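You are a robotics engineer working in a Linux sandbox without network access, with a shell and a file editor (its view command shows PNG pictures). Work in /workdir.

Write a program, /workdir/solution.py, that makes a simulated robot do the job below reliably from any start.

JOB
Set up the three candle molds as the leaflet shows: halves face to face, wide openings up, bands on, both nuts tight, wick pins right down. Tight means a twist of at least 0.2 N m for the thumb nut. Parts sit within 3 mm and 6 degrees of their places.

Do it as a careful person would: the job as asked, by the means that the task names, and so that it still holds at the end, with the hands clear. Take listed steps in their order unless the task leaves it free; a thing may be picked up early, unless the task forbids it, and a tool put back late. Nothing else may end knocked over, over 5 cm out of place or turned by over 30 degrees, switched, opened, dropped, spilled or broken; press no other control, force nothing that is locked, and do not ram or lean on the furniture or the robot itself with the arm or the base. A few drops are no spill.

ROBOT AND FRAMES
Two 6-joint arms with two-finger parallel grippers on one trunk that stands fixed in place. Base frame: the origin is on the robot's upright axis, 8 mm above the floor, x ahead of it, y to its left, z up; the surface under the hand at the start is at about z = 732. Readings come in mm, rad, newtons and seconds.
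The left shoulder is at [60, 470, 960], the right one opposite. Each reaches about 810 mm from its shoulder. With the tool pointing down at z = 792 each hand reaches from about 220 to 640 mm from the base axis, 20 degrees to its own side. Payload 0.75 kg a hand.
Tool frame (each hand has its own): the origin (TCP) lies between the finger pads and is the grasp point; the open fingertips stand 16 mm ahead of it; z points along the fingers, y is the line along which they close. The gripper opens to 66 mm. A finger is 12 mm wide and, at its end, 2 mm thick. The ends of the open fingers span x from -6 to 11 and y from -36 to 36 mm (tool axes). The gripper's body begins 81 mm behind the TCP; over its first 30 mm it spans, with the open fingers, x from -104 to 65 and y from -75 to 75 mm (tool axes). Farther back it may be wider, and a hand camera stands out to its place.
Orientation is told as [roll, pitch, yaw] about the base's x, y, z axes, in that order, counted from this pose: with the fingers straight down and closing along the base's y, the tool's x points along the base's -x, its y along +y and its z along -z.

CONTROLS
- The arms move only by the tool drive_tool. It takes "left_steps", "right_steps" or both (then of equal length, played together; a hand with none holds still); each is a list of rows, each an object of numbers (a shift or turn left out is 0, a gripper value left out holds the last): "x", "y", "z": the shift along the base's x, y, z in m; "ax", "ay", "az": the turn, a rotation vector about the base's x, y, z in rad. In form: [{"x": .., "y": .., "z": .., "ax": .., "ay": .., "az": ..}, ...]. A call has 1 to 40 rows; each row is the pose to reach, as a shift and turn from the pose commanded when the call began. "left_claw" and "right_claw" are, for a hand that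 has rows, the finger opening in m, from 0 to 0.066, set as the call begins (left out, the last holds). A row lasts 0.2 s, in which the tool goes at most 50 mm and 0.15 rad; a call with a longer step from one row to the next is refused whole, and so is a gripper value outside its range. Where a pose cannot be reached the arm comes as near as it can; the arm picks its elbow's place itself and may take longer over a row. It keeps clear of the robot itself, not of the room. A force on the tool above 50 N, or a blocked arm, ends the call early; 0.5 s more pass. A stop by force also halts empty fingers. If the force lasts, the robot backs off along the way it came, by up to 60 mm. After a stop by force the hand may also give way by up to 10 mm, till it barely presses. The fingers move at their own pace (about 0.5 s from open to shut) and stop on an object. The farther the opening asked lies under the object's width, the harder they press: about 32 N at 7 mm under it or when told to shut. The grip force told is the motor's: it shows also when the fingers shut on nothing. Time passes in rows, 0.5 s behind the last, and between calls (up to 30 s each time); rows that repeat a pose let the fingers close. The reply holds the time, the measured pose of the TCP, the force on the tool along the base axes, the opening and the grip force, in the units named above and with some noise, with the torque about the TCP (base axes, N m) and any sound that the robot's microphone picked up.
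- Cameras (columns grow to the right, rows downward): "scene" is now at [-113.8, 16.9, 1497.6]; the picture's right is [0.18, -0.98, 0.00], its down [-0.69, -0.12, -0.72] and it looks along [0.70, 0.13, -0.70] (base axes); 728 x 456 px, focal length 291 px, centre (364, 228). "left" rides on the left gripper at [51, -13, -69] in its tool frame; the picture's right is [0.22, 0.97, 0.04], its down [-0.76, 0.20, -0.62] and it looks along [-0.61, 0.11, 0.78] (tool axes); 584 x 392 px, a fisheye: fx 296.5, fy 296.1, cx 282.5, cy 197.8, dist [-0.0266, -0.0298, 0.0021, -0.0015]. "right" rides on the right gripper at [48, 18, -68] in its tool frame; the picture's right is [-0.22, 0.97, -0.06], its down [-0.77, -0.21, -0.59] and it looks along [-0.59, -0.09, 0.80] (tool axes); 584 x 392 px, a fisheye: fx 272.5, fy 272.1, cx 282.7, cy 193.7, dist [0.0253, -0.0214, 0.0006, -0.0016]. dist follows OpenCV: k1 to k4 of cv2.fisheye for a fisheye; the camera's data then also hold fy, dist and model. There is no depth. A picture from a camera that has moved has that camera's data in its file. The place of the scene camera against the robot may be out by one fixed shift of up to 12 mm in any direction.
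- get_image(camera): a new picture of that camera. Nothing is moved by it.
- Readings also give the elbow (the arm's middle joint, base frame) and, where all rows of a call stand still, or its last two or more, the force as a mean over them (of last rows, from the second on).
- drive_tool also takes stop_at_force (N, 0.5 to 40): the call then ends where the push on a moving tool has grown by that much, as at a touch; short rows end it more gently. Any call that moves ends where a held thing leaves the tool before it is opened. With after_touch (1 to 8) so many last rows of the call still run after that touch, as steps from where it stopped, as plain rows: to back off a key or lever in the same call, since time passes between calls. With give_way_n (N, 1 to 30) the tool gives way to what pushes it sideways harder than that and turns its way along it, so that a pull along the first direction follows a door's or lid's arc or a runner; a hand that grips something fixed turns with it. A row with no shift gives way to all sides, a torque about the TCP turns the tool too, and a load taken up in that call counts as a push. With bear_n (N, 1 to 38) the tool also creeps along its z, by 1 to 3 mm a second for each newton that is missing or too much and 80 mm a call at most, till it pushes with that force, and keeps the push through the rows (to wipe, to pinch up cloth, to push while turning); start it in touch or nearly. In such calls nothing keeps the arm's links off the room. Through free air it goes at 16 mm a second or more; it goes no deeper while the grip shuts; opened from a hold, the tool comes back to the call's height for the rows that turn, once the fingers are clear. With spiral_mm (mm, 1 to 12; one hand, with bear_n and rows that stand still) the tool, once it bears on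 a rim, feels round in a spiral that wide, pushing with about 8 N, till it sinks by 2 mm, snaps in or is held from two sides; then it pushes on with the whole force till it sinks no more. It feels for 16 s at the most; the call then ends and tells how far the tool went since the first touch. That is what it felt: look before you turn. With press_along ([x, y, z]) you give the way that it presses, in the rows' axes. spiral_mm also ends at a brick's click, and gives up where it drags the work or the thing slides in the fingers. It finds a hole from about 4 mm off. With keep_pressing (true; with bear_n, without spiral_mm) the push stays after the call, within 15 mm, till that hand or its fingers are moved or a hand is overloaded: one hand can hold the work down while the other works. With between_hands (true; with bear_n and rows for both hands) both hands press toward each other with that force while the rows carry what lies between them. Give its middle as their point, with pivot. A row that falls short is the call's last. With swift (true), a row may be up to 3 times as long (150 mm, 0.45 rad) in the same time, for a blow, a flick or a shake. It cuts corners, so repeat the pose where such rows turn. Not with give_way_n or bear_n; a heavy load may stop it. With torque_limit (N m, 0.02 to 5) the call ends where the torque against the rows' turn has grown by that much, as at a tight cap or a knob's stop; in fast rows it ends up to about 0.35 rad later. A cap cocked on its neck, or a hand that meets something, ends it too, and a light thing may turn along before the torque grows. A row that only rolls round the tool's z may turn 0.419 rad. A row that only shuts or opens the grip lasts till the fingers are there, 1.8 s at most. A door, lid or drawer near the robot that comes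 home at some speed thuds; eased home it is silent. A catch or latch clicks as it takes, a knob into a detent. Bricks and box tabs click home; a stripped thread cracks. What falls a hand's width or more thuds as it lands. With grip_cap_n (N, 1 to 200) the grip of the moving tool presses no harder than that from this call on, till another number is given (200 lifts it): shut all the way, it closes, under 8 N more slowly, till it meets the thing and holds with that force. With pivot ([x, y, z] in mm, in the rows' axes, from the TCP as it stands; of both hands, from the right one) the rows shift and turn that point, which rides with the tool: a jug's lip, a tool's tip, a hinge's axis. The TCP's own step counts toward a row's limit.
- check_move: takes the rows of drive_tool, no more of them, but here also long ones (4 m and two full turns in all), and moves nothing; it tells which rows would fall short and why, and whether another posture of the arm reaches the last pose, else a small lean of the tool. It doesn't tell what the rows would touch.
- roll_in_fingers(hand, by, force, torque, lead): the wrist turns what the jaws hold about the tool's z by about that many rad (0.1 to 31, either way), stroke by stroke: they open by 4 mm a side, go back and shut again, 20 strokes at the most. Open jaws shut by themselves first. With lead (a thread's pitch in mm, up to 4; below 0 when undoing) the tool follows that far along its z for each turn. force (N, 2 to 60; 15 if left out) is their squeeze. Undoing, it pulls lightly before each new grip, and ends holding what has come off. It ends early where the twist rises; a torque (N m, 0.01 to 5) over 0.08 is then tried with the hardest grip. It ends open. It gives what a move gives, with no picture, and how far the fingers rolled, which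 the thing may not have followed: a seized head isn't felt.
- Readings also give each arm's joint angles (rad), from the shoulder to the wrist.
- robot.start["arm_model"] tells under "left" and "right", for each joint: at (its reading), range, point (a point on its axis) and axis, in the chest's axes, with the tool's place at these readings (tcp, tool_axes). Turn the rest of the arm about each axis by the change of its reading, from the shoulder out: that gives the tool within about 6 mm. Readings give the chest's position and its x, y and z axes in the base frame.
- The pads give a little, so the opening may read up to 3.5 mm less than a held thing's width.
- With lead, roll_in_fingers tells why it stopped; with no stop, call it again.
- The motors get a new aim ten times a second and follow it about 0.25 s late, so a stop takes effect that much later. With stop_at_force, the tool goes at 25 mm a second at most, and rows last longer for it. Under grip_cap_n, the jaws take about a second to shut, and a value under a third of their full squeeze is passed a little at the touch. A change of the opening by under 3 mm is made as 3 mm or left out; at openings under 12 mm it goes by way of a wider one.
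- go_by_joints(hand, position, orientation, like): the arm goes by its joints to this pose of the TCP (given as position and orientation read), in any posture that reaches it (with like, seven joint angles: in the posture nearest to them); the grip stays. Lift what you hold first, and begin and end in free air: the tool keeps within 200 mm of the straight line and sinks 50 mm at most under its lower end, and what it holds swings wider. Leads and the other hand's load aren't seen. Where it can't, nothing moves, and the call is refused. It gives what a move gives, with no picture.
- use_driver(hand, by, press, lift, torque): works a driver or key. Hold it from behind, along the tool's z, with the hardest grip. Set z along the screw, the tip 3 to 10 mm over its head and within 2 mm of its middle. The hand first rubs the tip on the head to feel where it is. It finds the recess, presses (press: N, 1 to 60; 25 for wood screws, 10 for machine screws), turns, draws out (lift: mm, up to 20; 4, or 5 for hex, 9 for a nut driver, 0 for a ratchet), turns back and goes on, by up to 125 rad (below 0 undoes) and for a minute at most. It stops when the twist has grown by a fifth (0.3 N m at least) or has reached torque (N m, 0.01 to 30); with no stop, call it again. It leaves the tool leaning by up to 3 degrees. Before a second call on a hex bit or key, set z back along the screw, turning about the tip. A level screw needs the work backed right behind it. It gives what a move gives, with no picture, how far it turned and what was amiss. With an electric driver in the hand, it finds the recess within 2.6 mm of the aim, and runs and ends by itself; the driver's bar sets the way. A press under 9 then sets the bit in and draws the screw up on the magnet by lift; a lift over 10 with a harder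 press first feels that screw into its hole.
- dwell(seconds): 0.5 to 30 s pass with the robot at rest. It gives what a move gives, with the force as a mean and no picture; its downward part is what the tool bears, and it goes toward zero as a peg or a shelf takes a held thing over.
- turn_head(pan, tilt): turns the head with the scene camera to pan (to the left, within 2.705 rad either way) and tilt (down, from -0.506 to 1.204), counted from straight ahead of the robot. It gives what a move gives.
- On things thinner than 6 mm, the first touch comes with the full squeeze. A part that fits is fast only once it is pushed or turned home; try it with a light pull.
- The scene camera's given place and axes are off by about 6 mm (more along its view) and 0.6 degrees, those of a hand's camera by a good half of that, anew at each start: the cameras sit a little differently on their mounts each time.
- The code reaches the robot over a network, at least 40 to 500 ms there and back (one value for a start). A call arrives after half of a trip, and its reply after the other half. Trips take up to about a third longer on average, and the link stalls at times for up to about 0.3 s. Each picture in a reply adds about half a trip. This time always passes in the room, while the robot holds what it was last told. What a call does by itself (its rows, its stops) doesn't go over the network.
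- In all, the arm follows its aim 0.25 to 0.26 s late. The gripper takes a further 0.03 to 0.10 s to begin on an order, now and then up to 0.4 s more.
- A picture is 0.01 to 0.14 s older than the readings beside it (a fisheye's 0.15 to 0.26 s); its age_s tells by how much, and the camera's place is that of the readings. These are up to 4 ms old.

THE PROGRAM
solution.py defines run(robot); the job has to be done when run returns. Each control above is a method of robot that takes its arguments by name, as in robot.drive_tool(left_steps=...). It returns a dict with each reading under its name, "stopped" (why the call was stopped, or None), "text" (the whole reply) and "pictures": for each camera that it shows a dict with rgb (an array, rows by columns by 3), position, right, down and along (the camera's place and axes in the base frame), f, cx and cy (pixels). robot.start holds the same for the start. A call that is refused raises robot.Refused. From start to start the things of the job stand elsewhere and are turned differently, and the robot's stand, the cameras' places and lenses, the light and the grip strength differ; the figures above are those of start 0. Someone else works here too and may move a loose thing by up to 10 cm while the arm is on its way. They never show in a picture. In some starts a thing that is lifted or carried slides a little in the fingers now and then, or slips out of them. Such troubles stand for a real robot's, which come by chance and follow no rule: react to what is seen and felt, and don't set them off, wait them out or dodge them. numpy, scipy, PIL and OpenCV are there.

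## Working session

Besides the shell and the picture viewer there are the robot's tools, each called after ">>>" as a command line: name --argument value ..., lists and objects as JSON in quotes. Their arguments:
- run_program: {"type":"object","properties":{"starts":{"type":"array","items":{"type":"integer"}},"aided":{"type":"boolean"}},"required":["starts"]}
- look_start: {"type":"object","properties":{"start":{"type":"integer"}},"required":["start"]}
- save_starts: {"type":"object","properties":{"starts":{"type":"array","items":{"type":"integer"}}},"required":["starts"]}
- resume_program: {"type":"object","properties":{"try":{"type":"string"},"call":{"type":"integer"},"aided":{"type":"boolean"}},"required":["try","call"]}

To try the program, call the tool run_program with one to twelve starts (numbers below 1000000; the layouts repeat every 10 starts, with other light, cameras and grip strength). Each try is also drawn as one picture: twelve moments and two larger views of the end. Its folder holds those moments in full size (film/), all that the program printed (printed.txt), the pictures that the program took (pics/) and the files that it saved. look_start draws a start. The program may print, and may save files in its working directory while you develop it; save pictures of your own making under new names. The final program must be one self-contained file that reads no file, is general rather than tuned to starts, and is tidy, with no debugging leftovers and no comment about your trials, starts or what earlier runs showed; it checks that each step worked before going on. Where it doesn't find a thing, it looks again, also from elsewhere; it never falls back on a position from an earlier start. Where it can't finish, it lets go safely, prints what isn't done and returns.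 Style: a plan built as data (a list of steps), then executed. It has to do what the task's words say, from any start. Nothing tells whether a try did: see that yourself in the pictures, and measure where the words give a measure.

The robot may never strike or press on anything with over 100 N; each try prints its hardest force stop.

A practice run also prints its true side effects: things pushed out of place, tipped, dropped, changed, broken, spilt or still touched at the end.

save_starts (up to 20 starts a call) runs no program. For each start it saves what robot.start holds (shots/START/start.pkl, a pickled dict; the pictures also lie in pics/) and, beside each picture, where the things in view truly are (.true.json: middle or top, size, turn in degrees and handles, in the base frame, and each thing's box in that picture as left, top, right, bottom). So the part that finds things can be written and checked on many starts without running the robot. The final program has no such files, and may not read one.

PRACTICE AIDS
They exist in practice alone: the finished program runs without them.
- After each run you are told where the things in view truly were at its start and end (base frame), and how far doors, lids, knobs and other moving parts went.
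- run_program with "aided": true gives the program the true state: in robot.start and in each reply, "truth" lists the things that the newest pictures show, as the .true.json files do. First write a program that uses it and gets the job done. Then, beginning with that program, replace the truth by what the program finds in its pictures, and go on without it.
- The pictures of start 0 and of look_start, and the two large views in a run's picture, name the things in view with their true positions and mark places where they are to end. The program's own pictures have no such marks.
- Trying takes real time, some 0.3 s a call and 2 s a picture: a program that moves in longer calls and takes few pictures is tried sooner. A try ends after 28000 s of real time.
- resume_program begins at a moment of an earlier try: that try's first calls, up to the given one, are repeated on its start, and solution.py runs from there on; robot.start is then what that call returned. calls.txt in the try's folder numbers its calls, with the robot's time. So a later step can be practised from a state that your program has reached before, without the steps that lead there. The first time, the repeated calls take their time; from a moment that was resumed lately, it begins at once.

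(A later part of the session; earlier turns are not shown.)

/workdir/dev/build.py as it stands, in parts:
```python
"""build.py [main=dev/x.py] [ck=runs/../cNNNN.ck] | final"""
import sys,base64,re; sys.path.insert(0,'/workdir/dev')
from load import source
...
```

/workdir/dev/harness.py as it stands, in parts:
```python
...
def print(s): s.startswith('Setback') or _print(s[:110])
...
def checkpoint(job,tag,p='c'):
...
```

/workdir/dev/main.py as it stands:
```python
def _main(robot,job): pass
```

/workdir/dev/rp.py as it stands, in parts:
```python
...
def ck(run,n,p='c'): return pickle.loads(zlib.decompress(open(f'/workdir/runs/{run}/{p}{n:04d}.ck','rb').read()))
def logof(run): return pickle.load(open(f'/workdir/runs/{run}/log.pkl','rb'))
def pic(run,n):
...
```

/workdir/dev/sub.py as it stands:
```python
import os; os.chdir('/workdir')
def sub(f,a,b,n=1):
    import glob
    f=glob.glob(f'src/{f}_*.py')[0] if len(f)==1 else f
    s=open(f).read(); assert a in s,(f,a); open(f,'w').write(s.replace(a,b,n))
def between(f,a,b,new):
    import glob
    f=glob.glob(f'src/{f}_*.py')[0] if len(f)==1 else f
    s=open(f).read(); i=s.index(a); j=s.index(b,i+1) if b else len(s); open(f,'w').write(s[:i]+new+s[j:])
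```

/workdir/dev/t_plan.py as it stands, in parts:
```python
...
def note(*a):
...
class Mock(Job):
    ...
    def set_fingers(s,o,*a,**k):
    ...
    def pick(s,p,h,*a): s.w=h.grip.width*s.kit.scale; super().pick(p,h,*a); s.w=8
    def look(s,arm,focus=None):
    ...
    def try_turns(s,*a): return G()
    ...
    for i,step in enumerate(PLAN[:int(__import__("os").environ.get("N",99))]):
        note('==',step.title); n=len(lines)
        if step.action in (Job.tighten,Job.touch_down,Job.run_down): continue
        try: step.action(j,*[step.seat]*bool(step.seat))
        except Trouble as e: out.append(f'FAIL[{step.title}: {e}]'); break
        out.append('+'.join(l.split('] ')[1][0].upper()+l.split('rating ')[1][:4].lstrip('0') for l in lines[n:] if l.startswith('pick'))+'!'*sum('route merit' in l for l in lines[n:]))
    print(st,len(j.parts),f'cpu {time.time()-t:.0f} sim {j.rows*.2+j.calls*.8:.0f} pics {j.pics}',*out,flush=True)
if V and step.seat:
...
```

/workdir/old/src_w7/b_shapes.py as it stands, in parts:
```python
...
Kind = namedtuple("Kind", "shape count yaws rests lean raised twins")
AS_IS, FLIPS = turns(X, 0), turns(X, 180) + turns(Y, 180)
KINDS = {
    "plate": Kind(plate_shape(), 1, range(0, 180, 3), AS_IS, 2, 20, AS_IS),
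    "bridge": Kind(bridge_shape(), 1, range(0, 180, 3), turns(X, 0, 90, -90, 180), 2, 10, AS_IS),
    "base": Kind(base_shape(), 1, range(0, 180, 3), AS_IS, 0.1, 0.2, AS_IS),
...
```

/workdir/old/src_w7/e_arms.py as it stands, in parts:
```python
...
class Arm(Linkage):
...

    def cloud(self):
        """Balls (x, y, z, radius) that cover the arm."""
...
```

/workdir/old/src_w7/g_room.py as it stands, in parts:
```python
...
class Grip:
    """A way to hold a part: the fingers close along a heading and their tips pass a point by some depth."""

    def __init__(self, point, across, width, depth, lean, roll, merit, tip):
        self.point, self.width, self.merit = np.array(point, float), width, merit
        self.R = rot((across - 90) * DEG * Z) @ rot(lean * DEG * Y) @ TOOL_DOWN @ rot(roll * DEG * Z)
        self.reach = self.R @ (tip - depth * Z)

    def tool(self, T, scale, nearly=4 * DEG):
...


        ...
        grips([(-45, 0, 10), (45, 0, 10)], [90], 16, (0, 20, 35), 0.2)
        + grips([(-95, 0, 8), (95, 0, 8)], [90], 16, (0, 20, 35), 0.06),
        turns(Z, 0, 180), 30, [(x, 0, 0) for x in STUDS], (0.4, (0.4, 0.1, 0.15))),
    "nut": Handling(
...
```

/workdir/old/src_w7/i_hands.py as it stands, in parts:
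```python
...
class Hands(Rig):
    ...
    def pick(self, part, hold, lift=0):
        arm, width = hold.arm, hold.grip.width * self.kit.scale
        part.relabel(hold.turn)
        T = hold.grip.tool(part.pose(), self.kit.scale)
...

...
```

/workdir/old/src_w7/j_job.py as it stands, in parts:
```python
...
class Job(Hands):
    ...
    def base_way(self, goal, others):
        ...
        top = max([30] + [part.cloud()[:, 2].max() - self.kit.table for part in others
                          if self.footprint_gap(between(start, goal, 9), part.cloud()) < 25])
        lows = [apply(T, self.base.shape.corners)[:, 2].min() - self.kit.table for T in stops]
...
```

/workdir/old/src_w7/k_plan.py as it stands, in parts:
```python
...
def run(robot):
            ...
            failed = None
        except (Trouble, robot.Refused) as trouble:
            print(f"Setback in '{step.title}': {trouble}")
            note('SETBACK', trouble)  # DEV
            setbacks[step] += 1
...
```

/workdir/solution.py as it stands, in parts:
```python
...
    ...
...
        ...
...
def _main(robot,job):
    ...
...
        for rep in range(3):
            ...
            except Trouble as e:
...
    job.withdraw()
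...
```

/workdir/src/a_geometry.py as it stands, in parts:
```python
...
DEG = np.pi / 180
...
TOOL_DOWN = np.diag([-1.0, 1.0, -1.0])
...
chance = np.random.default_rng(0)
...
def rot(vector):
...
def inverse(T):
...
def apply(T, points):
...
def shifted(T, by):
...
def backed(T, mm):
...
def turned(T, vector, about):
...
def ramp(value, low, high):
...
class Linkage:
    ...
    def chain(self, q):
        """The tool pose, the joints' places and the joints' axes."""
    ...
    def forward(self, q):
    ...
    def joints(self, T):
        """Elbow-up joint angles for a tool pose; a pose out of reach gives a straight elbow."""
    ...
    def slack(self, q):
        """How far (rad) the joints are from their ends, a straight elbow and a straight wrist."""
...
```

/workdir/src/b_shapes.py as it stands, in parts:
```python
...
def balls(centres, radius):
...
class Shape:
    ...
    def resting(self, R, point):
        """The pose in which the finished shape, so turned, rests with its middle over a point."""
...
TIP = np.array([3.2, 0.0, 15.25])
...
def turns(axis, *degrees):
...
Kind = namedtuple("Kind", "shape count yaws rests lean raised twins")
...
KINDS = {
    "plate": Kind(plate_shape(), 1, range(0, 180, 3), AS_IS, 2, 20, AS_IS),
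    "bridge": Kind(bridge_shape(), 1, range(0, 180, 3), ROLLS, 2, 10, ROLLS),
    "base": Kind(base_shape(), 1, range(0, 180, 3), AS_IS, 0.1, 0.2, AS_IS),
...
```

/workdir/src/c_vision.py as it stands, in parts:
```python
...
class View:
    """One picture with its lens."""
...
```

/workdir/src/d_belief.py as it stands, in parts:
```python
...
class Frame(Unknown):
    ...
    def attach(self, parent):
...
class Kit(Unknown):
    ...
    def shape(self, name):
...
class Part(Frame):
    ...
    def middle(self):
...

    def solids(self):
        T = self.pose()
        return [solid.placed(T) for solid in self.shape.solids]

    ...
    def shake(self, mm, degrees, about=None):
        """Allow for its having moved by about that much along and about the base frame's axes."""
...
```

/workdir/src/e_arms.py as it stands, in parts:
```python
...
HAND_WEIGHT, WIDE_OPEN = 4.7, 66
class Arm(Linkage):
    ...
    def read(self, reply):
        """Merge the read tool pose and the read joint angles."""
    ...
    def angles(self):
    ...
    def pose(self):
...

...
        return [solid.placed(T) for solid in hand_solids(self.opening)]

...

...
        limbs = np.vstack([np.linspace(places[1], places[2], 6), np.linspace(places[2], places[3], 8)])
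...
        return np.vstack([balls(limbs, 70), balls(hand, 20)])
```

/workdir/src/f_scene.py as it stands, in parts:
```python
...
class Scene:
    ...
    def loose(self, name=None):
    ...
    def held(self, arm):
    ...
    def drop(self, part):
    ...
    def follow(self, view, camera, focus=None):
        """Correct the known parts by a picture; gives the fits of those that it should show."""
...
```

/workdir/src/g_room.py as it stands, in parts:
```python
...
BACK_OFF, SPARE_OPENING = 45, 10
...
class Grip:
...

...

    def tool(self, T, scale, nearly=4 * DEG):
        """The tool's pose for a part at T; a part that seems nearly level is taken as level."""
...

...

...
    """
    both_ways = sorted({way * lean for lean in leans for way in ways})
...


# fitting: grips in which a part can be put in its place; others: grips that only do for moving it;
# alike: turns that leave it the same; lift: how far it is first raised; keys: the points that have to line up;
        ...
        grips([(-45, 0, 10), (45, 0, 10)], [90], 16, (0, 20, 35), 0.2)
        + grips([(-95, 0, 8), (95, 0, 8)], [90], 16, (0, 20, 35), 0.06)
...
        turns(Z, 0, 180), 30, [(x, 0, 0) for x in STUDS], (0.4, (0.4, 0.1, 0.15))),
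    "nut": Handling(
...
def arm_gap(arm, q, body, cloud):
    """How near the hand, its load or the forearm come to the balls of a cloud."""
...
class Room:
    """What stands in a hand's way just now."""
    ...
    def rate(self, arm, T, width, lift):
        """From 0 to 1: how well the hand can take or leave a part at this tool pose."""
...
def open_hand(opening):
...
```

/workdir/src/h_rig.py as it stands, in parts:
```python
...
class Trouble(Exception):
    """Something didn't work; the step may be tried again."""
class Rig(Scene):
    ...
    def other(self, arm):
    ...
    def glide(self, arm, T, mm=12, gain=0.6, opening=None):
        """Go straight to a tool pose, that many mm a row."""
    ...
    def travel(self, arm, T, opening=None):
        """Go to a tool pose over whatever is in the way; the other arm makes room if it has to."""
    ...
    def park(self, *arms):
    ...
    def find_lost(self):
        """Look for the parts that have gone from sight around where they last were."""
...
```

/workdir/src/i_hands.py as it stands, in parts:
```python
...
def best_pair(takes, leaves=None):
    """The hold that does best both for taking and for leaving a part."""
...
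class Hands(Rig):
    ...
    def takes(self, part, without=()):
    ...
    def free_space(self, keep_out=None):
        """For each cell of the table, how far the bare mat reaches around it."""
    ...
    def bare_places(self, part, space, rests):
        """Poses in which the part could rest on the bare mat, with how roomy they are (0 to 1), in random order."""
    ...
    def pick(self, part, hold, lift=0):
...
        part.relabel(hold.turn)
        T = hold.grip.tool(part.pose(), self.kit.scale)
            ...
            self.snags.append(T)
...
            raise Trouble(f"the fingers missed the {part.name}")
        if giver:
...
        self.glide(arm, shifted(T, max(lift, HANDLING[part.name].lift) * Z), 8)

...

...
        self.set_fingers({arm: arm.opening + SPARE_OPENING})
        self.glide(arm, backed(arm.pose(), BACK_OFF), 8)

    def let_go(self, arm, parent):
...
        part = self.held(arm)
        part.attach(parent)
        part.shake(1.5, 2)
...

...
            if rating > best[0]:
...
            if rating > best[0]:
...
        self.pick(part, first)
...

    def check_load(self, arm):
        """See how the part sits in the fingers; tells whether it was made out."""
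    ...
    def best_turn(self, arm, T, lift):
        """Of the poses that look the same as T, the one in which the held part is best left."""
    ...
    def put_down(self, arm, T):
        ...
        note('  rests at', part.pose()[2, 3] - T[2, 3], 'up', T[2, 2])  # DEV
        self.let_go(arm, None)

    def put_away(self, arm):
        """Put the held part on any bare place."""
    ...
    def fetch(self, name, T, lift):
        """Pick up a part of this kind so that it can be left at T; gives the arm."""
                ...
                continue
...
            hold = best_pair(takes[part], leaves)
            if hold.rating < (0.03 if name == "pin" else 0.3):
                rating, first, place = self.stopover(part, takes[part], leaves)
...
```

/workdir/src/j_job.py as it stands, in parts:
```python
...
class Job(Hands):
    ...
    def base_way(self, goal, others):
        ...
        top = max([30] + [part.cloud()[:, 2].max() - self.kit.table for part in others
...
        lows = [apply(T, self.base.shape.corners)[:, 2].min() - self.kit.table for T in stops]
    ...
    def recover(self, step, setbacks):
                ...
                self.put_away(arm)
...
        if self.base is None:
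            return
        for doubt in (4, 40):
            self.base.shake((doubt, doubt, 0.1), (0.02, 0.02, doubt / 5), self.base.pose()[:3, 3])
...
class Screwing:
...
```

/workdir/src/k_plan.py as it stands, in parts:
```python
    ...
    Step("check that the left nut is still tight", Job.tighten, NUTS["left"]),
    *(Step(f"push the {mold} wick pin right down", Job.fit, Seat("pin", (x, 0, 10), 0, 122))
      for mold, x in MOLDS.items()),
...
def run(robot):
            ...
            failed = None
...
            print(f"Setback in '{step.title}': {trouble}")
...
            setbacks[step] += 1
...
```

View /workdir/v/a.png

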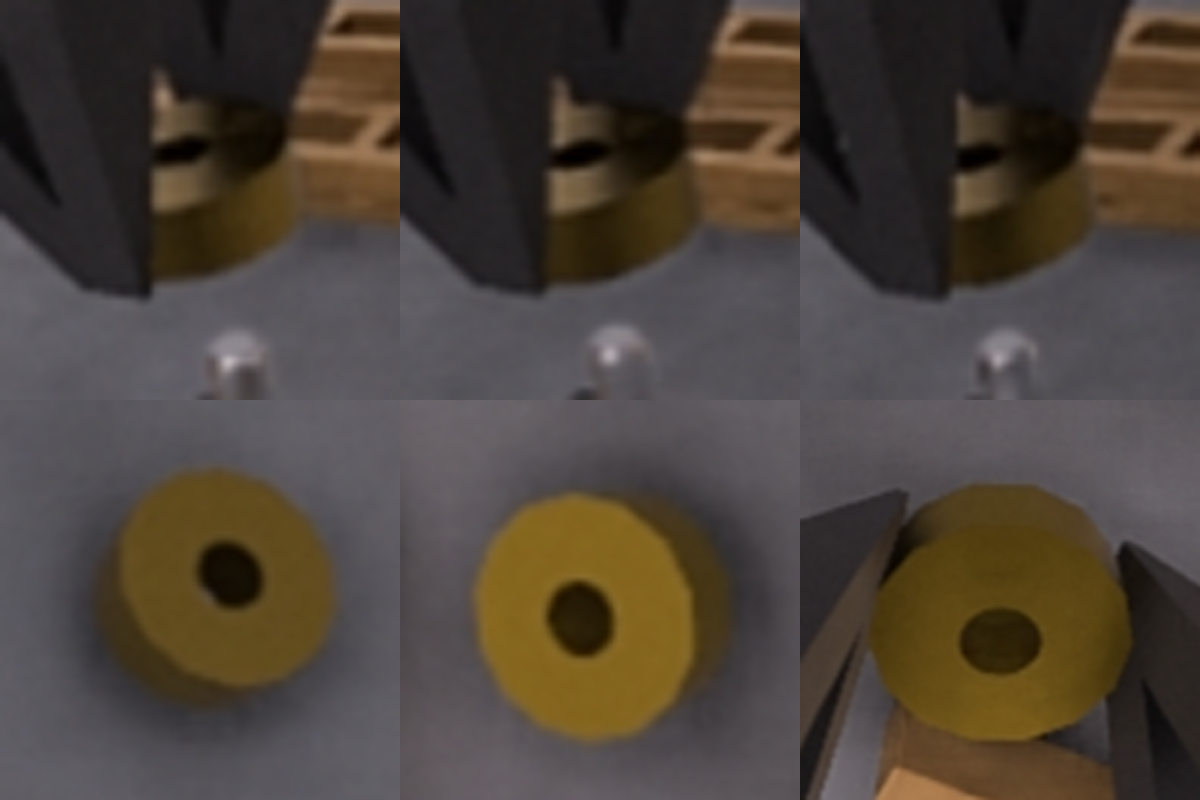

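```bash
cd /workdir && cp -r src old/src_w7 && cat > /tmp/e1.py <<'E'
import sys; sys.path.insert(0,'/workdir/dev')
from sub import sub,between
sub('g','''    """A way to hold a part: the fingers close along a heading and their tips pass a point by some depth."""

    def __init__(self, point, across, width, depth, lean, roll, merit, tip):
        self.point, self.width, self.merit = np.array(point, float), width, merit
        self.R = rot((across - 90) * DEG * Z) @ rot(lean * DEG * Y) @ TOOL_DOWN @ rot(roll * DEG * Z)
        self.reach = self.R @ (tip - depth * Z)
''','''    """A way to hold a part: the tool is turned by R in the part's frame, with its point tip at the part's point."""

    def __init__(self, point, R, tip, width, merit):
        self.point, self.R, self.reach, self.width, self.merit = np.array(point, float), R, R @ tip, width, merit
''')
between('g','def grips(','# fitting:','''def grips(points, headings, width, leans, merit=1.0, depth=0, camera_above=1.0, ways=(1, -1), tip=TIP, sides=AS_IS):
    """Grips in which the fingers close along a heading and their tips pass a point by some depth.

    They lean either way, with the camera on either side, and count less the farther they are from the first lean.
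    """
    both_ways = sorted({way * lean for lean in leans for way in ways})
    return [Grip(point, side @ rot((across - 90) * DEG * Z) @ rot(lean * DEG * Y) @ TOOL_DOWN @ rot(roll * DEG * Z),
                 tip - depth * Z, width,
                 merit * (1 - abs(abs(lean) - leans[0]) / 200) * (camera_above if lean * (roll - 90) < 0 else 1))
            for side, point, across, lean, roll in itertools.product(sides, points, headings, both_ways, (0, 180))]


''')
sub('g','''        + grips([(-95, 0, 8), (95, 0, 8)], [90], 16, (0, 20, 35), 0.06),
''','''        + grips([(-95, 0, 8), (95, 0, 8)], [90], 16, (0, 20, 35), 0.06)
        + grips([(-60, 0, 20), (60, 0, 20)], [90], 14, (20, 0, 35), 0.3, depth=4, sides=turns(X, 90, -90, 180)),
''')
sub('e','''    def solids(self):
        T = self.pose()
        return''','''    def solids(self, q=None):
        T = self.pose() if q is None else self.forward(q)
        return''')
between('e','    def cloud(self):',None,'''    def cloud(self, q=None):
        """Balls (x, y, z, radius) that cover the arm, as it stands or in another posture."""
        _, places, _ = self.chain(self.angles() if q is None else q)
        limbs = np.vstack([np.linspace(places[1], places[2], 6), np.linspace(places[2], places[3], 8)])
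        hand = np.vstack([np.linspace(solid.centre, solid.corners, 3).reshape(-1, 3) for solid in self.solids(q)])
        return np.vstack([balls(limbs, 70), balls(hand, 20)])
''')
sub('i','''        arm, width = hold.arm, hold.grip.width * self.kit.scale
''','''        """Take a part from where it lies, or from the other hand."""
        arm, giver, width = hold.arm, part.parent, hold.grip.width * self.kit.scale
''')
sub('i','''            self.let_go(arm, None)
            raise Trouble(f"the fingers missed the {part.name}")
''','''            self.let_go(arm, giver)
            raise Trouble(f"the fingers missed the {part.name}")
        if giver:
            self.draw_back(giver)
''')
sub('i','''    def let_go(self, arm, parent):
        """Open the fingers and draw them back; the part stays with its new parent."""
        part = self.held(arm)
        part.attach(parent)
        part.shake(1.5, 2)
        self.set_fingers({arm: arm.opening + SPARE_OPENING})
        self.glide(arm, backed(arm.pose(), BACK_OFF), 8)
''','''    def draw_back(self, arm):
        self.set_fingers({arm: arm.opening + SPARE_OPENING})
        self.glide(arm, backed(arm.pose(), BACK_OFF), 8)

    def let_go(self, arm, parent):
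        """Leave the held part with its new parent."""
        part = self.held(arm)
        part.attach(parent)
        part.shake(1.5, 2)
        self.draw_back(arm)

    def hand_over(self, part, takes, leaves):
        """Pick a part up and pass it to the other hand in the air, so that it can be left; gives that arm."""
        pairs = [pair for pair in itertools.product(takes.values(), leaves.values()) if pair[0].arm is not pair[1].arm]
        room, best = Room(self, [part]), (0,)
        for first, second in itertools.islice(itertools.cycle(pairs), 6000):
            T = pose(chance.normal((360, 0, self.kit.table + 200), 40), rot(chance.normal(0, 2, 3)))
            tools = {hold: hold.grip.tool(T, self.kit.scale) for hold in (first, second)}
            giving, taking = (hold.arm.joints(tool) for hold, tool in tools.items())
            rating = first.rating * second.rating * ramp(min(first.arm.slack(giving), second.arm.slack(taking)), 0, 0.5)
            if rating > best[0]:
                rating *= ramp(arm_gap(second.arm, taking, open_hand(WIDE_OPEN), first.arm.cloud(giving)), 0, 30)
            if rating > best[0]:
                rating *= min(room.rate(hold.arm, tool, hold.grip.width, 30) for hold, tool in tools.items())
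                best = max(best, (rating, first, second, T), key=lambda option: option[0])
        if best[0] == 0:
            raise Trouble(f"the {part.name} can't be turned upright")
        _, first, second, T = best
        note('  hand over', best[0], T[:3, 3], 'up', T[:3, 2])  # DEV
        self.pick(part, first)
        self.check_load(first.arm)
        self.travel(first.arm, T @ inverse(part.value))
        self.check_load(first.arm)
        self.pick(part, second._replace(turn=np.eye(3)))
        return second.arm
''')
sub('i','''            hold = best_pair(takes[part], leaves)
            if hold.rating <''','''            if name == "bridge" and takes[part] and not part.upright:
                return self.hand_over(part, takes[part], leaves)
            hold = best_pair(takes[part], leaves)
            if hold.rating <''')
sub('b','''turns(X, 0, 90, -90, 180), 2, 10, AS_IS),''','''ROLLS, 2, 10, ROLLS),''')
sub('b','''AS_IS, FLIPS = turns(X, 0), turns(X, 180) + turns(Y, 180)''','''AS_IS, ROLLS, FLIPS = turns(X, 0), turns(X, 0, 90, -90, 180), turns(X, 180) + turns(Y, 180)''')
sub('j','''if self.footprint_gap(between(start, goal, 9), part.cloud()) < 25])''','''if self.footprint_gap(between(start, goal, 9)[1:], part.cloud()) < 25])''')
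sub('j','''        if self.base is None:
            return
        for doubt''','''        if setbacks % 3 == 0:
            self.mirages.clear()
        if self.base is None:
            return
        for doubt''')
sub('k','''except (Trouble, robot.Refused) as trouble:''','''except (Trouble, ValueError, robot.Refused) as trouble:''')
sub('k','''            note('SETBACK', trouble)  # DEV''','''            note('SETBACK', _tb.format_exc(limit=-3) if isinstance(trouble, ValueError) else trouble)  # DEV''')
E
python3 /tmp/e1.py
cat > dev/x_drop.py <<'E'
def _truth(robot,job,name):
    job.park(*job.arms)
    r=robot.get_image(camera='scene'); t=r.get('truth',[]); t=t if isinstance(t,list) else t.get('things',[])
    word={'pin':'wick pin'}.get(name,name)
    note('TRUTH',*[f"{x['centre']}y{x['yaw']:.0f}t{x['tilt']}".replace('.0','') for x in t if word in x['name']])
    note('KNOWN',*[f"{p.middle().round().astype(int)}{p.trust}" for p in job.loose(name)])
def _get(robot,job,step,W):
    seat=step.seat
    for k in range(1,5):
        try:
            if k>1: job.recover(step,2*(k-1))
            arm=job.fetch(seat.name,W@job.seat_pose(seat),seat.entry+HOVER)
            if job.check_load(arm):
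                goal=job.best_turn(arm,W@job.seat_pose(seat),seat.entry+HOVER); note('GOT',seat.name); return arm,goal
        except Trouble as e: note('SETBACK',e)
    note('SETBACK GAVE UP',seat.name); return None,None
def _main(robot,job):
    W=pose((264,15,job.kit.table),rot(-np.pi/2*Z)); rng=np.random.default_rng(int(job.kit.table*1000))
    for i in _KINDS:
        step=PLAN[i]; name=step.seat.name; job.at=1; checkpoint(job,f'{i} drop test {name}')
        for rep in range(3):
            arm,goal=_get(robot,job,step,W)
            if arm is None: break
            part=job.held(arm)
            try:
                if name=='nut' and rep==0:
                    s=1 if arm.side=='right' else -1
                    job.travel(arm,pose((400,-30*s,1000),rot(s*80*DEG*X)@rot(s*np.pi/2*Z)@TOOL_DOWN))
                    job.travel(job.other(arm),pose((400,70*s,1010),rot(-s*80*DEG*X)@rot(-s*np.pi/2*Z)@TOOL_DOWN))
                    job.look(job.other(arm),part); job.park(job.other(arm),arm)
                if rep==2: job.put_away(arm); break
                T=shifted(goal,(step.seat.entry+HOVER)*Z+rng.uniform((30,-80,0),(160,80,20))+(rng.uniform(100,250)*np.sign(arm.shoulder[1]))*Y)
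                if name!='plate': T=turned(T,T[:3,:3]@(rng.choice((-1,1))*rng.uniform(.5,1.0)*X),apply(T,part.shape.middle))
                with suppress(Trouble): job.travel(arm,T@inverse(part.value))
                note('DROP',name,part.middle())
                if job.held(arm): job.drop(part)
                job.set_fingers({arm:66},8); job.find_lost(); _truth(robot,job,name)
            except Trouble as e:
                note('SETBACK x',e); job.withdraw()
    job.withdraw()
_KINDS=[12,15,9,2,22]
E
python3 dev/build.py main=dev/x_drop.py until=1 && python3 dev/t_plan.py 1 | cut -c1-200
```

```text
2579 lines 127982 bytes
1 17 cpu 108 sim 980 pics 111   L.94 L1.00 L.60 L.64 L.64 L.43 R.62 R1.00 R.88+R.66 L.95 L1.00 L.42+L1.00 R1.00 R.49 R.59 R.59
```

```bash
cd /workdir && python3 - <<'E'
s=open('dev/t_plan.py').read()
s=s.replace("        note('==',step.title); n=len(lines)\n","""        note('==',step.title); n=len(lines)
        roll=int(__import__("os").environ.get("ROLL",0))
        if roll and 1<i!=12: continue
        if roll and i==12:
            b=j.loose('bridge')[0]; b.value=b.shape.resting(rot(rng.uniform(0,6)*Z)@rot(roll*DEG*X),np.r_[480,rng.uniform(-200,200),z])
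""")
open('dev/t_plan.py','w').write(s)
E
(ROLL=90 python3 dev/t_plan.py -v 1 2 3 | grep -A9 "pin bridge" | grep -v "sits" | cut -c1-200 > /tmp/o1 &  ROLL=180 python3 dev/t_plan.py -v 5 6 7 | grep -A9 "pin bridge" | grep -v sits| cut -c1-200 > /tmp/o2; wait); sleep 5; cat /tmp/o1 /tmp/o2
python3 - <<'E'
import sys,re; sys.path.insert(0,'dev')
from rp import *
for d in sorted(glob.glob('runs/02[34]*')):
    run=d[5:]
    for l in open(d+'/trace.txt'):
        if 'turns bridge' in l:
            n=int(l.split()[0]); j=ck(run,n,'l'); j.mirages=[]; p=pic(run,n); v=View(p)
            side=[x for x in logof(run) if x[3]==n][0][1]['camera']; arm=j.arms[side=='right']
            j.follow(v,arm.camera,j.focus); print(run,n,end=' '); j.try_turns(j.focus,v,arm.camera); assert j.focus.upright
            if '28' in run: break
E
```

```text
== set the pin bridge on the plate
== set the pin bridge on the plate
  direct 0 stopover 0 leaves [1.0, 1.0, 1.0]
pick plate [462.   55.  761.2] left rating 0.66 lean 10.00 width 48.71 camera below
put down plate [448.  512.  735.5]
023_start23 31   turns bridge 0.9884458436907464 by 0 next 0.8090585050312793
023_start24 50   turns bridge 0.9495598541574624 by 0 next 0.7876935592559138
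023_start26 31   turns bridge 0.8202258887717246 by 0 next 0.6701711946773178
024_start21 390   turns bridge 0.8966227930880883 by 0 next 0.7087745300018655
024_start23 31   turns bridge 0.9884176898311553 by 0 next 0.8019669680209851
024_start23 554   turns bridge 0.9624000862750477 by 0 next 0.8206714944742517
024_start28 429   turns bridge 0.9198731967946471 by 0 next 0.7511679596635767Traceback (most recent call last):
  File "/workdir/dev/t_plan.py", line 64, in <module>
    try: step.action(j,*[step.seat]*bool(step.seat))
         ~~~~~~~~~~~^^^^^^^^^^^^^^^^^^^^^^^^^^^^^^^^
  File "/workdir/src/j_job.py", line 238, in fit
    arm = self.fetch(seat.name, goal, seat.entry * self.kit.scale + HOVER)
  File "/workdir/src/i_hands.py", line 240, in fetch
    return self.hand_over(part, takes[part], leaves)
           ~~~~~~~~~~~~~~^^^^^^^^^^^^^^^^^^^^^^^^^^^
  File "/workdir/src/i_hands.py", line 152, in hand_over
    tools = {hold: hold.grip.tool(T, self.kit.scale) for hold in (first, second)}
             ^^^^^^^^^^^^^^^^^^^^^^^^^^^^^^^^^^^^^^^
TypeError: unhashable type: 'numpy.ndarray'
Traceback (most recent call last):
  File "/workdir/dev/t_plan.py", line 64, in <module>
    try: step.action(j,*[step.seat]*bool(step.seat))
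         ~~~~~~~~~~~^^^^^^^^^^^^^^^^^^^^^^^^^^^^^^^^
  File "/workdir/src/j_job.py", line 238, in fit
    arm = self.fetch(seat.name, goal, seat.entry * self.kit.scale + HOVER)
  File "/workdir/src/i_hands.py", line 240, in fetch
    return self.hand_over(part, takes[part], leaves)
           ~~~~~~~~~~~~~~^^^^^^^^^^^^^^^^^^^^^^^^^^^
  File "/workdir/src/i_hands.py", line 152, in hand_over
    tools = {hold: hold.grip.tool(T, self.kit.scale) for hold in (first, second)}
             ^^^^^^^^^^^^^^^^^^^^^^^^^^^^^^^^^^^^^^^
TypeError: unhashable type: 'numpy.ndarray'
```

```bash
cd /workdir && python3 - <<'E'
import sys; sys.path.insert(0,'/workdir/dev')
from sub import sub,between
between('i','        for first, second in itertools.islice(','''        note('  hand over''','''        for pair in itertools.islice(itertools.cycle(pairs), 6000):
            first, second = pair
            T = pose(chance.normal((360, 0, self.kit.table + 200), 40), rot(chance.normal(0, 2, 3)))
            tools = [hold.grip.tool(T, self.kit.scale) for hold in pair]
            giving, taking = first.arm.joints(tools[0]), second.arm.joints(tools[1])
            slack = min(first.arm.slack(giving), second.arm.slack(taking))
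            rating = first.rating * second.rating * ramp(slack, 0, 0.5)
            if rating > best[0]:
                rating *= ramp(arm_gap(second.arm, taking, open_hand(WIDE_OPEN), first.arm.cloud(giving)), 0, 30)
            if rating > best[0]:
                rating *= min(room.rate(hold.arm, tool, hold.grip.width, 30) for hold, tool in zip(pair, tools))
                best = max(best, (rating, first, second, T), key=lambda option: option[0])
        if best[0] == 0:
            raise Trouble(f"the {part.name} can't be turned upright")
        _, first, second, T = best
''')
sub('dev/t_plan.py',"np.r_[480,rng.uniform(-200,200),z])","np.r_[350,-400,z]); b.value=j.bare_places(b,j.free_space(),[rot(roll*DEG*X)])[0][1]")
E
(ROLL=90 python3 dev/t_plan.py -v 1 2 3 | grep -A6 "pin bridge" | grep -v "sits" | cut -c1-200 > /tmp/o1 &  ROLL=180 python3 dev/t_plan.py -v 5 6 7 | grep -A6 "pin bridge" | grep -v sits| cut -c1-200 > /tmp/o2; wait); cat /tmp/o1 /tmp/o2 | grep -v "^==\|leaflet\|^ \["
```

```text
  hand over 0.97 [329.2  -2.  944.8] up [-0.1 -1.   0. ]
pick bridge [344. 432. 739.] left rating 1.00 lean 20.00 width 14.05 camera below
pick bridge [327.6 -14.9 944.9] right rating 1.00 lean 95.95 width 16.05 camera below
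--
  hand over 0.93 [366.1 -47.5 920.3] up [-0.6 -0.3  0.8]
pick bridge [ 400.  -208.   746.7] right rating 1.00 lean 20.00 width 14.28 camera below
pick bridge [358.8 -50.8 930.8] left rating 1.00 lean 24.92 width 16.32 camera below
--
  hand over 1.00 [354.9  13.8 985.3] up [-0.9  0.2 -0.3]
pick bridge [360.   64.  748.1] right rating 1.00 lean 35.00 width 14.23 camera below
pick bridge [342.6  17.  982. ] left rating 1.00 lean 106.02 width 16.27 camera below
  route merit 0.44 left [ 290.  500. 1040.] [296.4  47.3 966.1] [315.3 -41.2 997.5] 0 0 180 10.39 30 0.58 2 31 5
  hand over 0.87 [336.3  15.3 966.2] up [-0.9  0.3  0.3]
pick bridge [ 400.  -208.   747.7] right rating 1.00 lean 35.00 width 13.11 camera below
pick bridge [325.1  18.9 969.3] left rating 1.00 lean 95.53 width 14.99 camera below
--
  hand over 1.00 [ 401.2  -30.4 1000.8] up [-0.2  0.9 -0.3]
pick bridge [ 344.  -152.   762.6] right rating 1.00 lean 20.00 width 14.09 camera above
pick bridge [399.  -18.1 996.8] left rating 1.00 lean 88.75 width 16.11 camera below
--
  hand over 1.00 [405.9   3.8 949.5] up [-0.1 -0.9 -0.5]
pick bridge [344.  168.  761.5] left rating 1.00 lean 0.00 width 15.03 camera below
pick bridge [404.   -8.4 943. ] right rating 1.00 lean 98.36 width 17.17 camera above
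```

```bash
cd /workdir && python3 dev/build.py main=dev/x_drop.py until=1
```

```text
2581 lines 128018 bytes
```

>>> run_program --starts '[10,12,17,19]' --aided true

```text
start 10: the program ran to its end; ended at 916 s after 326 calls; force stops 0; side effects: mould pin3 on the floor; mould band2 was dropped, not set down; picture: runs/025_start10/film.png
truly, at the start (base frame, mm): mold base middle [582.0, 75.0, 803.0], turned -92.0 degrees; mold half middle [728.0, 307.0, 775.0], turned -81.0 degrees; mold half middle [488.0, 536.0, 775.0], turned 11.0 degrees; mold half middle [490.0, 269.0, 775.0], turned -49.0 degrees; mold half middle [728.0, 394.0, 775.0], turned -105.0 degrees; mold half middle [416.0, 403.0, 775.0], turned -94.0 degrees; mold half middle [429.0, 338.0, 775.0], turned -24.0 degrees; mold band middle [528.0, -135.0, 747.0], turned 62.0 degrees; wick pin middle [608.0, -167.0, 806.0], turned -91.0 degrees; mold band middle [529.0, -225.0, 747.0], turned -69.0 degrees; wick pin middle [631.0, -218.0, 806.0], turned -80.0 degrees; mold band middle [500.0, -392.0, 739.0], turned 105.0 degrees; wick pin middle [640.0, -274.0, 806.0], turned -100.0 degrees; pouring plate middle [440.0, 36.0, 757.0], turned 85.0 degrees; pin bridge middle [372.0, 61.0, 752.0], turned 84.0 degrees; thumb nut middle [424.0, -155.0, 739.0], turned 19.0 degrees
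truly, at the end (base frame, mm): mold base middle [582.0, 75.0, 803.0], turned -92.0 degrees; mold half middle [728.0, 307.0, 775.0], turned -81.0 degrees; mold half middle [473.0, 558.0, 775.0], turned 129.0 degrees; mold half middle [416.0, 262.0, 742.0], turned -41.0 degrees; mold half middle [728.0, 394.0, 775.0], turned -105.0 degrees; mold half middle [416.0, 403.0, 775.0], turned -94.0 degrees; mold half middle [408.0, 342.0, 775.0], turned -33.0 degrees; mold band middle [439.0, -339.0, 739.0], turned -49.0 degrees; wick pin middle [443.0, -227.0, 737.0], turned -16.0 degrees; mold band middle [325.0, -182.0, 739.0], turned 89.0 degrees; wick pin middle [242.0, -237.0, 737.0], turned 166.0 degrees; mold band middle [340.0, -112.0, 739.0], turned 61.0 degrees; wick pin middle [392.0, -535.0, 78.0], turned -72.0 degrees; pouring plate middle [444.0, 37.0, 757.0], turned 91.0 degrees; pin bridge middle [311.0, 235.0, 745.0], turned -89.0 degrees; thumb nut middle [297.0, 20.0, 739.0], turned 124.0 degrees

start 12: the program ran to its end; ended at 1038 s after 337 calls; force stops 1, the hardest at 51 N; side effects: mould band3 was dropped, not set down; mould nut1 was dropped, not set down; mould band1 was dropped, not set down; mould bridge was dropped, not set down; picture: runs/025_start12/film.png
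truly, at the start (base frame, mm): mold base middle [549.0, -9.0, 814.0], turned -86.0 degrees; mold half middle [262.0, 206.0, 784.0], turned 0.0 degrees; mold half middle [416.0, 225.0, 784.0], turned 128.0 degrees; mold half middle [429.0, 415.0, 784.0], turned -92.0 degrees; mold half middle [719.0, 194.0, 784.0], turned 141.0 degrees; mold half middle [709.0, 273.0, 784.0], turned -76.0 degrees; mold half middle [281.0, 93.0, 784.0], turned -101.0 degrees; mold band middle [523.0, -273.0, 754.0], turned 32.0 degrees; wick pin middle [595.0, -290.0, 817.0], turned -88.0 degrees; mold band middle [526.0, -359.0, 754.0], turned 78.0 degrees; wick pin middle [597.0, -352.0, 817.0], turned -88.0 degrees; mold band middle [495.0, -447.0, 754.0], turned 122.0 degrees; wick pin middle [598.0, -413.0, 817.0], turned -88.0 degrees; pouring plate middle [456.0, 26.0, 764.0], turned 105.0 degrees; pin bridge middle [364.0, -127.0, 757.0], turned -100.0 degrees; thumb nut middle [477.0, -305.0, 754.0], turned 95.0 degrees
truly, at the end (base frame, mm): mold base middle [549.0, -9.0, 814.0], turned -86.0 degrees; mold half middle [320.0, 254.0, 784.0], turned -21.0 degrees; mold half middle [415.0, 227.0, 784.0], turned 128.0 degrees; mold half middle [429.0, 415.0, 784.0], turned -92.0 degrees; mold half middle [719.0, 194.0, 784.0], turned 141.0 degrees; mold half middle [709.0, 273.0, 784.0], turned -76.0 degrees; mold half middle [323.0, 359.0, 750.0], turned -115.0 degrees; mold band middle [315.0, -163.0, 746.0], turned 169.0 degrees; wick pin middle [333.0, -524.0, 743.0], turned -76.0 degrees; mold band middle [526.0, -360.0, 754.0], turned 79.0 degrees; wick pin middle [292.0, -243.0, 743.0], turned 102.0 degrees; mold band middle [303.0, -305.0, 746.0], turned -18.0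 degrees; wick pin middle [401.0, 43.0, 764.0], turned -161.0 degrees; pouring plate middle [457.0, 27.0, 764.0], turned 106.0 degrees; pin bridge middle [366.0, -119.0, 752.0], turned -78.0 degrees; thumb nut middle [340.0, -457.0, 746.0], turned -83.0 degrees

start 17: the program ran to its end; ended at 966 s after 340 calls; force stops 0; side effects: mould pin3 on the floor; mould nut2 was dropped, not set down; mould band3 was dropped, not set down; mould nut1 was dropped, not set down; mould bridge was dropped, not set down; picture: runs/025_start17/film.png
truly, at the start (base frame, mm): mold base middle [592.0, 153.0, 827.0], turned -101.0 degrees; mold half middle [703.0, 459.0, 796.0], turned 76.0 degrees; mold half middle [341.0, 423.0, 796.0], turned -3.0 degrees; mold half middle [295.0, 128.0, 796.0], turned -135.0 degrees; mold half middle [634.0, 543.0, 804.0], turned -94.0 degrees; mold half middle [780.0, 437.0, 796.0], turned 80.0 degrees; mold half middle [432.0, 398.0, 796.0], turned 142.0 degrees; mold band middle [532.0, -97.0, 763.0], turned 43.0 degrees; wick pin middle [612.0, -89.0, 830.0], turned -75.0 degrees; mold band middle [558.0, -170.0, 763.0], turned 94.0 degrees; wick pin middle [628.0, -151.0, 830.0], turned -75.0 degrees; mold band middle [525.0, -319.0, 760.0], turned 20.0 degrees; wick pin middle [645.0, -213.0, 830.0], turned -75.0 degrees; pouring plate middle [472.0, 160.0, 773.0], turned 92.0 degrees; pin bridge middle [400.0, 128.0, 768.0], turned 100.0 degrees; thumb nut middle [484.0, -149.0, 763.0], turned 142.0 degrees
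truly, at the end (base frame, mm): mold base middle [592.0, 153.0, 827.0], turned -101.0 degrees; mold half middle [364.0, 555.0, 796.0], turned -179.0 degrees; mold half middle [341.0, 423.0, 796.0], turned -3.0 degrees; mold half middle [295.0, 128.0, 796.0], turned -135.0 degrees; mold half middle [427.0, 218.0, 786.0], turned -77.0 degrees; mold half middle [780.0, 437.0, 796.0], turned 80.0 degrees; mold half middle [377.0, 255.0, 758.0], turned -79.0 degrees; mold band middle [373.0, -85.0, 755.0], turned -95.0 degrees; wick pin middle [220.0, -113.0, 753.0], turned 160.0 degrees; mold band middle [576.0, -220.0, 763.0], turned 93.0 degrees; wick pin middle [470.0, -97.0, 758.0], turned -99.0 degrees; mold band middle [373.0, -255.0, 755.0], turned 95.0 degrees; pouring plate middle [473.0, 159.0, 773.0], turned 92.0 degrees; pin bridge middle [420.0, 643.0, 761.0], turned -172.0 degrees; thumb nut middle [287.0, -156.0, 755.0], turned 28.0 degrees; thumb nut middle [443.0, -316.0, 755.0], turned -59.0 degrees

start 19: the program ran to its end; ended at 1481 s after 447 calls; force stops 0; side effects: mould band1 was dropped, not set down; picture: runs/025_start19/film.png
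truly, at the start (base frame, mm): mold base middle [578.0, 53.0, 816.0], turned -91.0 degrees; mold half middle [791.0, 422.0, 788.0], turned -16.0 degrees; mold half middle [365.0, 325.0, 788.0], turned 56.0 degrees; mold half middle [438.0, 277.0, 788.0], turned -133.0 degrees; mold half middle [776.0, 251.0, 788.0], turned -57.0 degrees; mold half middle [669.0, 67.0, 788.0], turned 64.0 degrees; mold half middle [325.0, 171.0, 788.0], turned -139.0 degrees; mold band middle [476.0, -219.0, 758.0], turned -62.0 degrees; wick pin middle [585.0, -227.0, 819.0], turned -81.0 degrees; mold band middle [534.0, -296.0, 758.0], turned -167.0 degrees; wick pin middle [594.0, -286.0, 819.0], turned -81.0 degrees; mold band middle [533.0, -414.0, 756.0], turned 126.0 degrees; wick pin middle [603.0, -345.0, 819.0], turned -81.0 degrees; pouring plate middle [482.0, 22.0, 768.0], turned -86.0 degrees; pin bridge middle [392.0, 42.0, 763.0], turned 98.0 degrees; thumb nut middle [311.0, -101.0, 750.0], turned 0.0 degrees
truly, at the end (base frame, mm): mold base middle [578.0, 53.0, 816.0], turned -91.0 degrees; mold half middle [791.0, 422.0, 788.0], turned -16.0 degrees; mold half middle [365.0, 325.0, 788.0], turned 56.0 degrees; mold half middle [438.0, 277.0, 788.0], turned -133.0 degrees; mold half middle [776.0, 251.0, 788.0], turned -57.0 degrees; mold half middle [669.0, 67.0, 788.0], turned 64.0 degrees; mold half middle [325.0, 171.0, 788.0], turned -139.0 degrees; mold band middle [362.0, -38.0, 766.0], turned 148.0 degrees; wick pin middle [399.0, -124.0, 748.0], turned 57.0 degrees; mold band middle [536.0, -296.0, 758.0], turned -169.0 degrees; wick pin middle [479.0, -234.0, 755.0], turned 76.0 degrees; mold band middle [370.0, -204.0, 750.0], turned 77.0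 degrees; wick pin middle [329.0, -495.0, 748.0], turned 99.0 degrees; pouring plate middle [483.0, 22.0, 768.0], turned -86.0 degrees; pin bridge middle [395.0, 43.0, 763.0], turned 102.0 degrees; thumb nut middle [376.0, -321.0, 756.0], turned 43.0 degrees
```

```bash
cd /workdir; for s in 10 12; do echo "--- $s"; grep "DROP\|TRUTH\|KNOWN\|GOT\|SETBACK\|hand over\|pick \|lost" runs/025_start$s/trace.txt | sed 's/ [0-9]*s / /; s/ width.*//; s/\.[0-9]\([] ]\)/\1/g; s/, /,/g; s/  */ /g' | cut -c1-130 | tr '\n' '|'; echo; done
```

```text
--- 10
28 pick bridge [372 57 753] left rating 1.00 lean 0.00|35 GOT bridge|36 DROP bridge [328 67 900]|42 TRUTH|42 KNOWN [358 66 745]1|46 hand over 0.98 [382 25 969] up [0 -1 -0]|46 pick bridge [357 65 745] left rating 1.00 lean 0.00|55 pick bridge [385 12 971] right rating 1.00 lean 73.71|64 GOT bridge|66 DROP bridge [381 -144 918]|71 TRUTH [417,-159,745]y-69t180|71 KNOWN [ 414 -163 745]1|77 SETBACK the bridge can't be reached|88 hand over 0.98 [380 33 989] up [-0 0 -0]|88 pick bridge [414 -163 745] right rating 1.00 lean 0.00|98 pick bridge [375 43 983] left rating 1.00 lean 95.05|107 GOT bridge|119 pick nut [300 -267 737] right rating 1.00 lean 0.00|128 GOT nut|134 DROP nut [342 -442 1011]|139 TRUTH [450,-150,739]y42t0|139 KNOWN [ 446 -154 740]3 [ 237 -406 734]1|141 pick nut [447 -153 737] right rating 1.00 lean 0.00|149 GOT nut|150 DROP nut [340 -223 911]|155 TRUTH [338,-271,739]y47t0|155 KNOWN [ 238 -407 734]1 [ 333 -274 738]1 [ 508 -226 751]1|159 pick nut [332 -273 737] right rating 1.00 lean 0.00|168 GOT nut|179 pick band [525 -231 747] right rating 1.00 lean 0.00|186 GOT band|187 DROP band [327 -184 858]|192 TRUTH [528,-135,747]y62t0 [325,-181,739]y89t0 [500,-392,739]y105t0|192 KNOWN [ 524 -142 747]3 [ 493 -399 739]3 [ 321 -184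 737]1|194 pick band [493 -398 740] right rating 1.00 lean 0.00|201 GOT band|202 DROP band [329 -139 851]|207 TRUTH [528,-135,747]y62t0 [325,-182,739]y89t0 [340,-112,739]y61t0|207 KNOWN [ 524 -142 747]3 [ 321 -186 740]2 [ 337 -116 739]1|209 pick band [524 -141 747] right rating 0.94 lean 12.00|217 GOT band|228 pick half [494 263 774] left rating 1.00 lean 25.00|235 GOT half|236 DROP half [365 253 818]|242 TRUTH [728,307,775]y-81t0 [488,536,775]y11t0 [416,262,742]y-41t87 [728,394,775]y-105t0 [416,403,775]y-94t0 [429,338,775]y-24t0|242 KNOWN [434 333 775]3 [422 399 775]3 [733 298 775]3 [733 384 776]3 [496 532 775]3 [420 258 741]1|244 pick half [433 333 774] left rating 1.00 lean 25.00|251 GOT half|251 DROP half [433 333 811]|256 TRUTH [728,307,775]y-81t0 [488,536,775]y11t0 [416,262,742]y-41t87 [728,394,775]y-105t0 [416,403,775]y-94t0 [408,342,775]y-33t0|256 KNOWN [422 399 774]3 [733 298 775]3 [733 384 776]3 [496 531 775]3 [420 258 742]3 [412 338 776]1|258 pick half [496 531 774] left rating 1.00 lean 25.00|265 GOT half|276 pick pin [609 -174 806] right rating 1.00 lean 15.00|285 GOT pin|287 DROP pin [413 -306 962]|293 TRUTH [443,-227,737]y-16t87 [631,-218,806]y-81t2 [637,-274,806]y-100t0|293 KNOWN [ 630 -226 807]3 [ 635 -283 807]3 [ 438 -232 738]1 [829 41 741]1 [828 97 743]1|295 pick pin [633 -224 805] right rating 1.00 lean 15.00|302 GOT pin|304 DROP pin [320 -140 959]|314 TRUTH [443,-227,737]y-16t87 [242,-237,737]y166t87 [638,-274,806]y-101t3|314 KNOWN [ 635 -282 807]3 [ 440 -232 735]3|316 pick pin [638 -280 805] right rating 1.00 lean 15.00|325 GOT pin|326 SETBACK x the pin has slipped out|
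--- 12
28 pick bridge [365 -125 757] right rating 1.00 lean 0.00|37 GOT bridge|38 DROP bridge [328 -70 920]|44 TRUTH|44 KNOWN [366 -71 738]1|48 hand over 1.00 [402 -28 899] up [-0 0 0]|48 pick bridge [363 -72 751] right rating 1.00 lean 20.00|57 pick bridge [400 -15 903] left rating 1.00 lean 83.03|66 GOT bridge|68 DROP bridge [372 171 929]|73 TRUTH [349,169,747]y-91t90|73 KNOWN [348 171 749]1|77 hand over 1.00 [372 22 981] up [-0 -0 -0]|77 pick bridge [348 171 747] left rating 1.00 lean 35.00|86 pick bridge [364 13 986] right rating 1.00 lean 94.74|96 GOT bridge|97 SETBACK x a move ended early: stopped in row 6 (left hand): the arm was blocked; the commanded pose is now the measured one|103 pick nut [287 -243 742] right rating 1.00 lean 0.00|104 SETBACK there is no clear way for the hand|124 pick nut [288 -242 743] right rating 1.00 lean 0.00|131 GOT nut|137 DROP nut [381 -382 959]|142 TRUTH [477,-305,754]y95t0|142 KNOWN [ 479 -303 755]3|144 pick nut [479 -302 753] right rating 1.00 lean 0.00|151 GOT nut|152 DROP nut [372 -344 916]|157 TRUTH [448,-339,747]y-27t16|157 KNOWN [ 451 -337 748]1 [ 500 -590 753]1|161 pick nut [451 -338 746] right rating 0.78 lean 17.43|170 GOT nut|181 pick band [501 -444 755] right rating 1.00 lean 0.00|189 GOT band|190 DROP band [421 -173 879]|195 TRUTH [523,-273,754]y32t0 [526,-359,754]y78t0 [414,-160,746]y-17t0|195 KNOWN [ 528 -356 755]3 [ 525 -271 755]3 [ 414 -161 751]1|197 pick band [524 -270 755] right rating 1.00 lean 0.00|205 GOT band|206 DROP band [304 -144 861]|211 TRUTH [315,-163,746]y169t0 [526,-359,754]y78t0 [423,-156,746]y-15t0|211 KNOWN [ 527 -356 755]3 [ 421 -157 748]3 [ 317 -161 744]1|213 pick band [425 -154 746] right rating 1.00 lean 0.00|220 GOT band|234 pick half [281 94 784] left rating 1.00 lean 25.00|244 GOT half|245 DROP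 half [376 369 886]|250 TRUTH [262,206,784]y0t0 [416,225,784]y128t0 [429,415,784]y-92t0 [719,194,784]y141t0 [709,273,784]y-76t0 [323,359,750]y-115t90|250 KNOWN [416 228 785]3 [710 277 786]3 [262 207 785]3 [718 198 786]2 [429 418 784]3 [322 362 750]1|252 pick half [416 227 784] left rating 1.00 lean 25.00|260 GOT half|260 DROP half [415 229 822]|265 TRUTH [262,206,784]y0t0 [415,227,784]y128t0 [429,415,784]y-92t0 [719,194,784]y141t0 [709,273,784]y-76t0 [323,359,750]y-115t90|265 KNOWN [709 277 785]3 [262 207 785]3 [718 198 786]3 [429 418 784]3 [322 362 750]3 [416 229 784]1|267 pick half [262 207 784] left rating 1.00 lean 25.00|274 GOT half|287 pick pin [606 -410 817] right rating 1.00 lean 15.00|296 GOT pin|297 DROP pin [410 -144 963]|303 TRUTH [597,-290,817]y-88t2 [599,-352,817]y-88t2 [401,43,764]y-161t105|303 KNOWN [ 599 -349 819]3 [ 597 -288 819]3 [412 60 741]1|305 pick pin [601 -348 818] right rating 1.00 lean 15.00|315 GOT pin|316 DROP pin [398 -232 973]|321 TRUTH [596,-290,817]y-88t2 [292,-243,743]y102t87 [401,43,764]y-161t105|321 KNOWN [ 598 -287 819]3 [409 49 750]1 [ 293 -242 746]1 [ 756 -180 750]1|323 pick pin [602 -286 818] right rating 1.00 lean 15.00|330 GOT pin|332 SETBACK x there is no place for the pin|
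```

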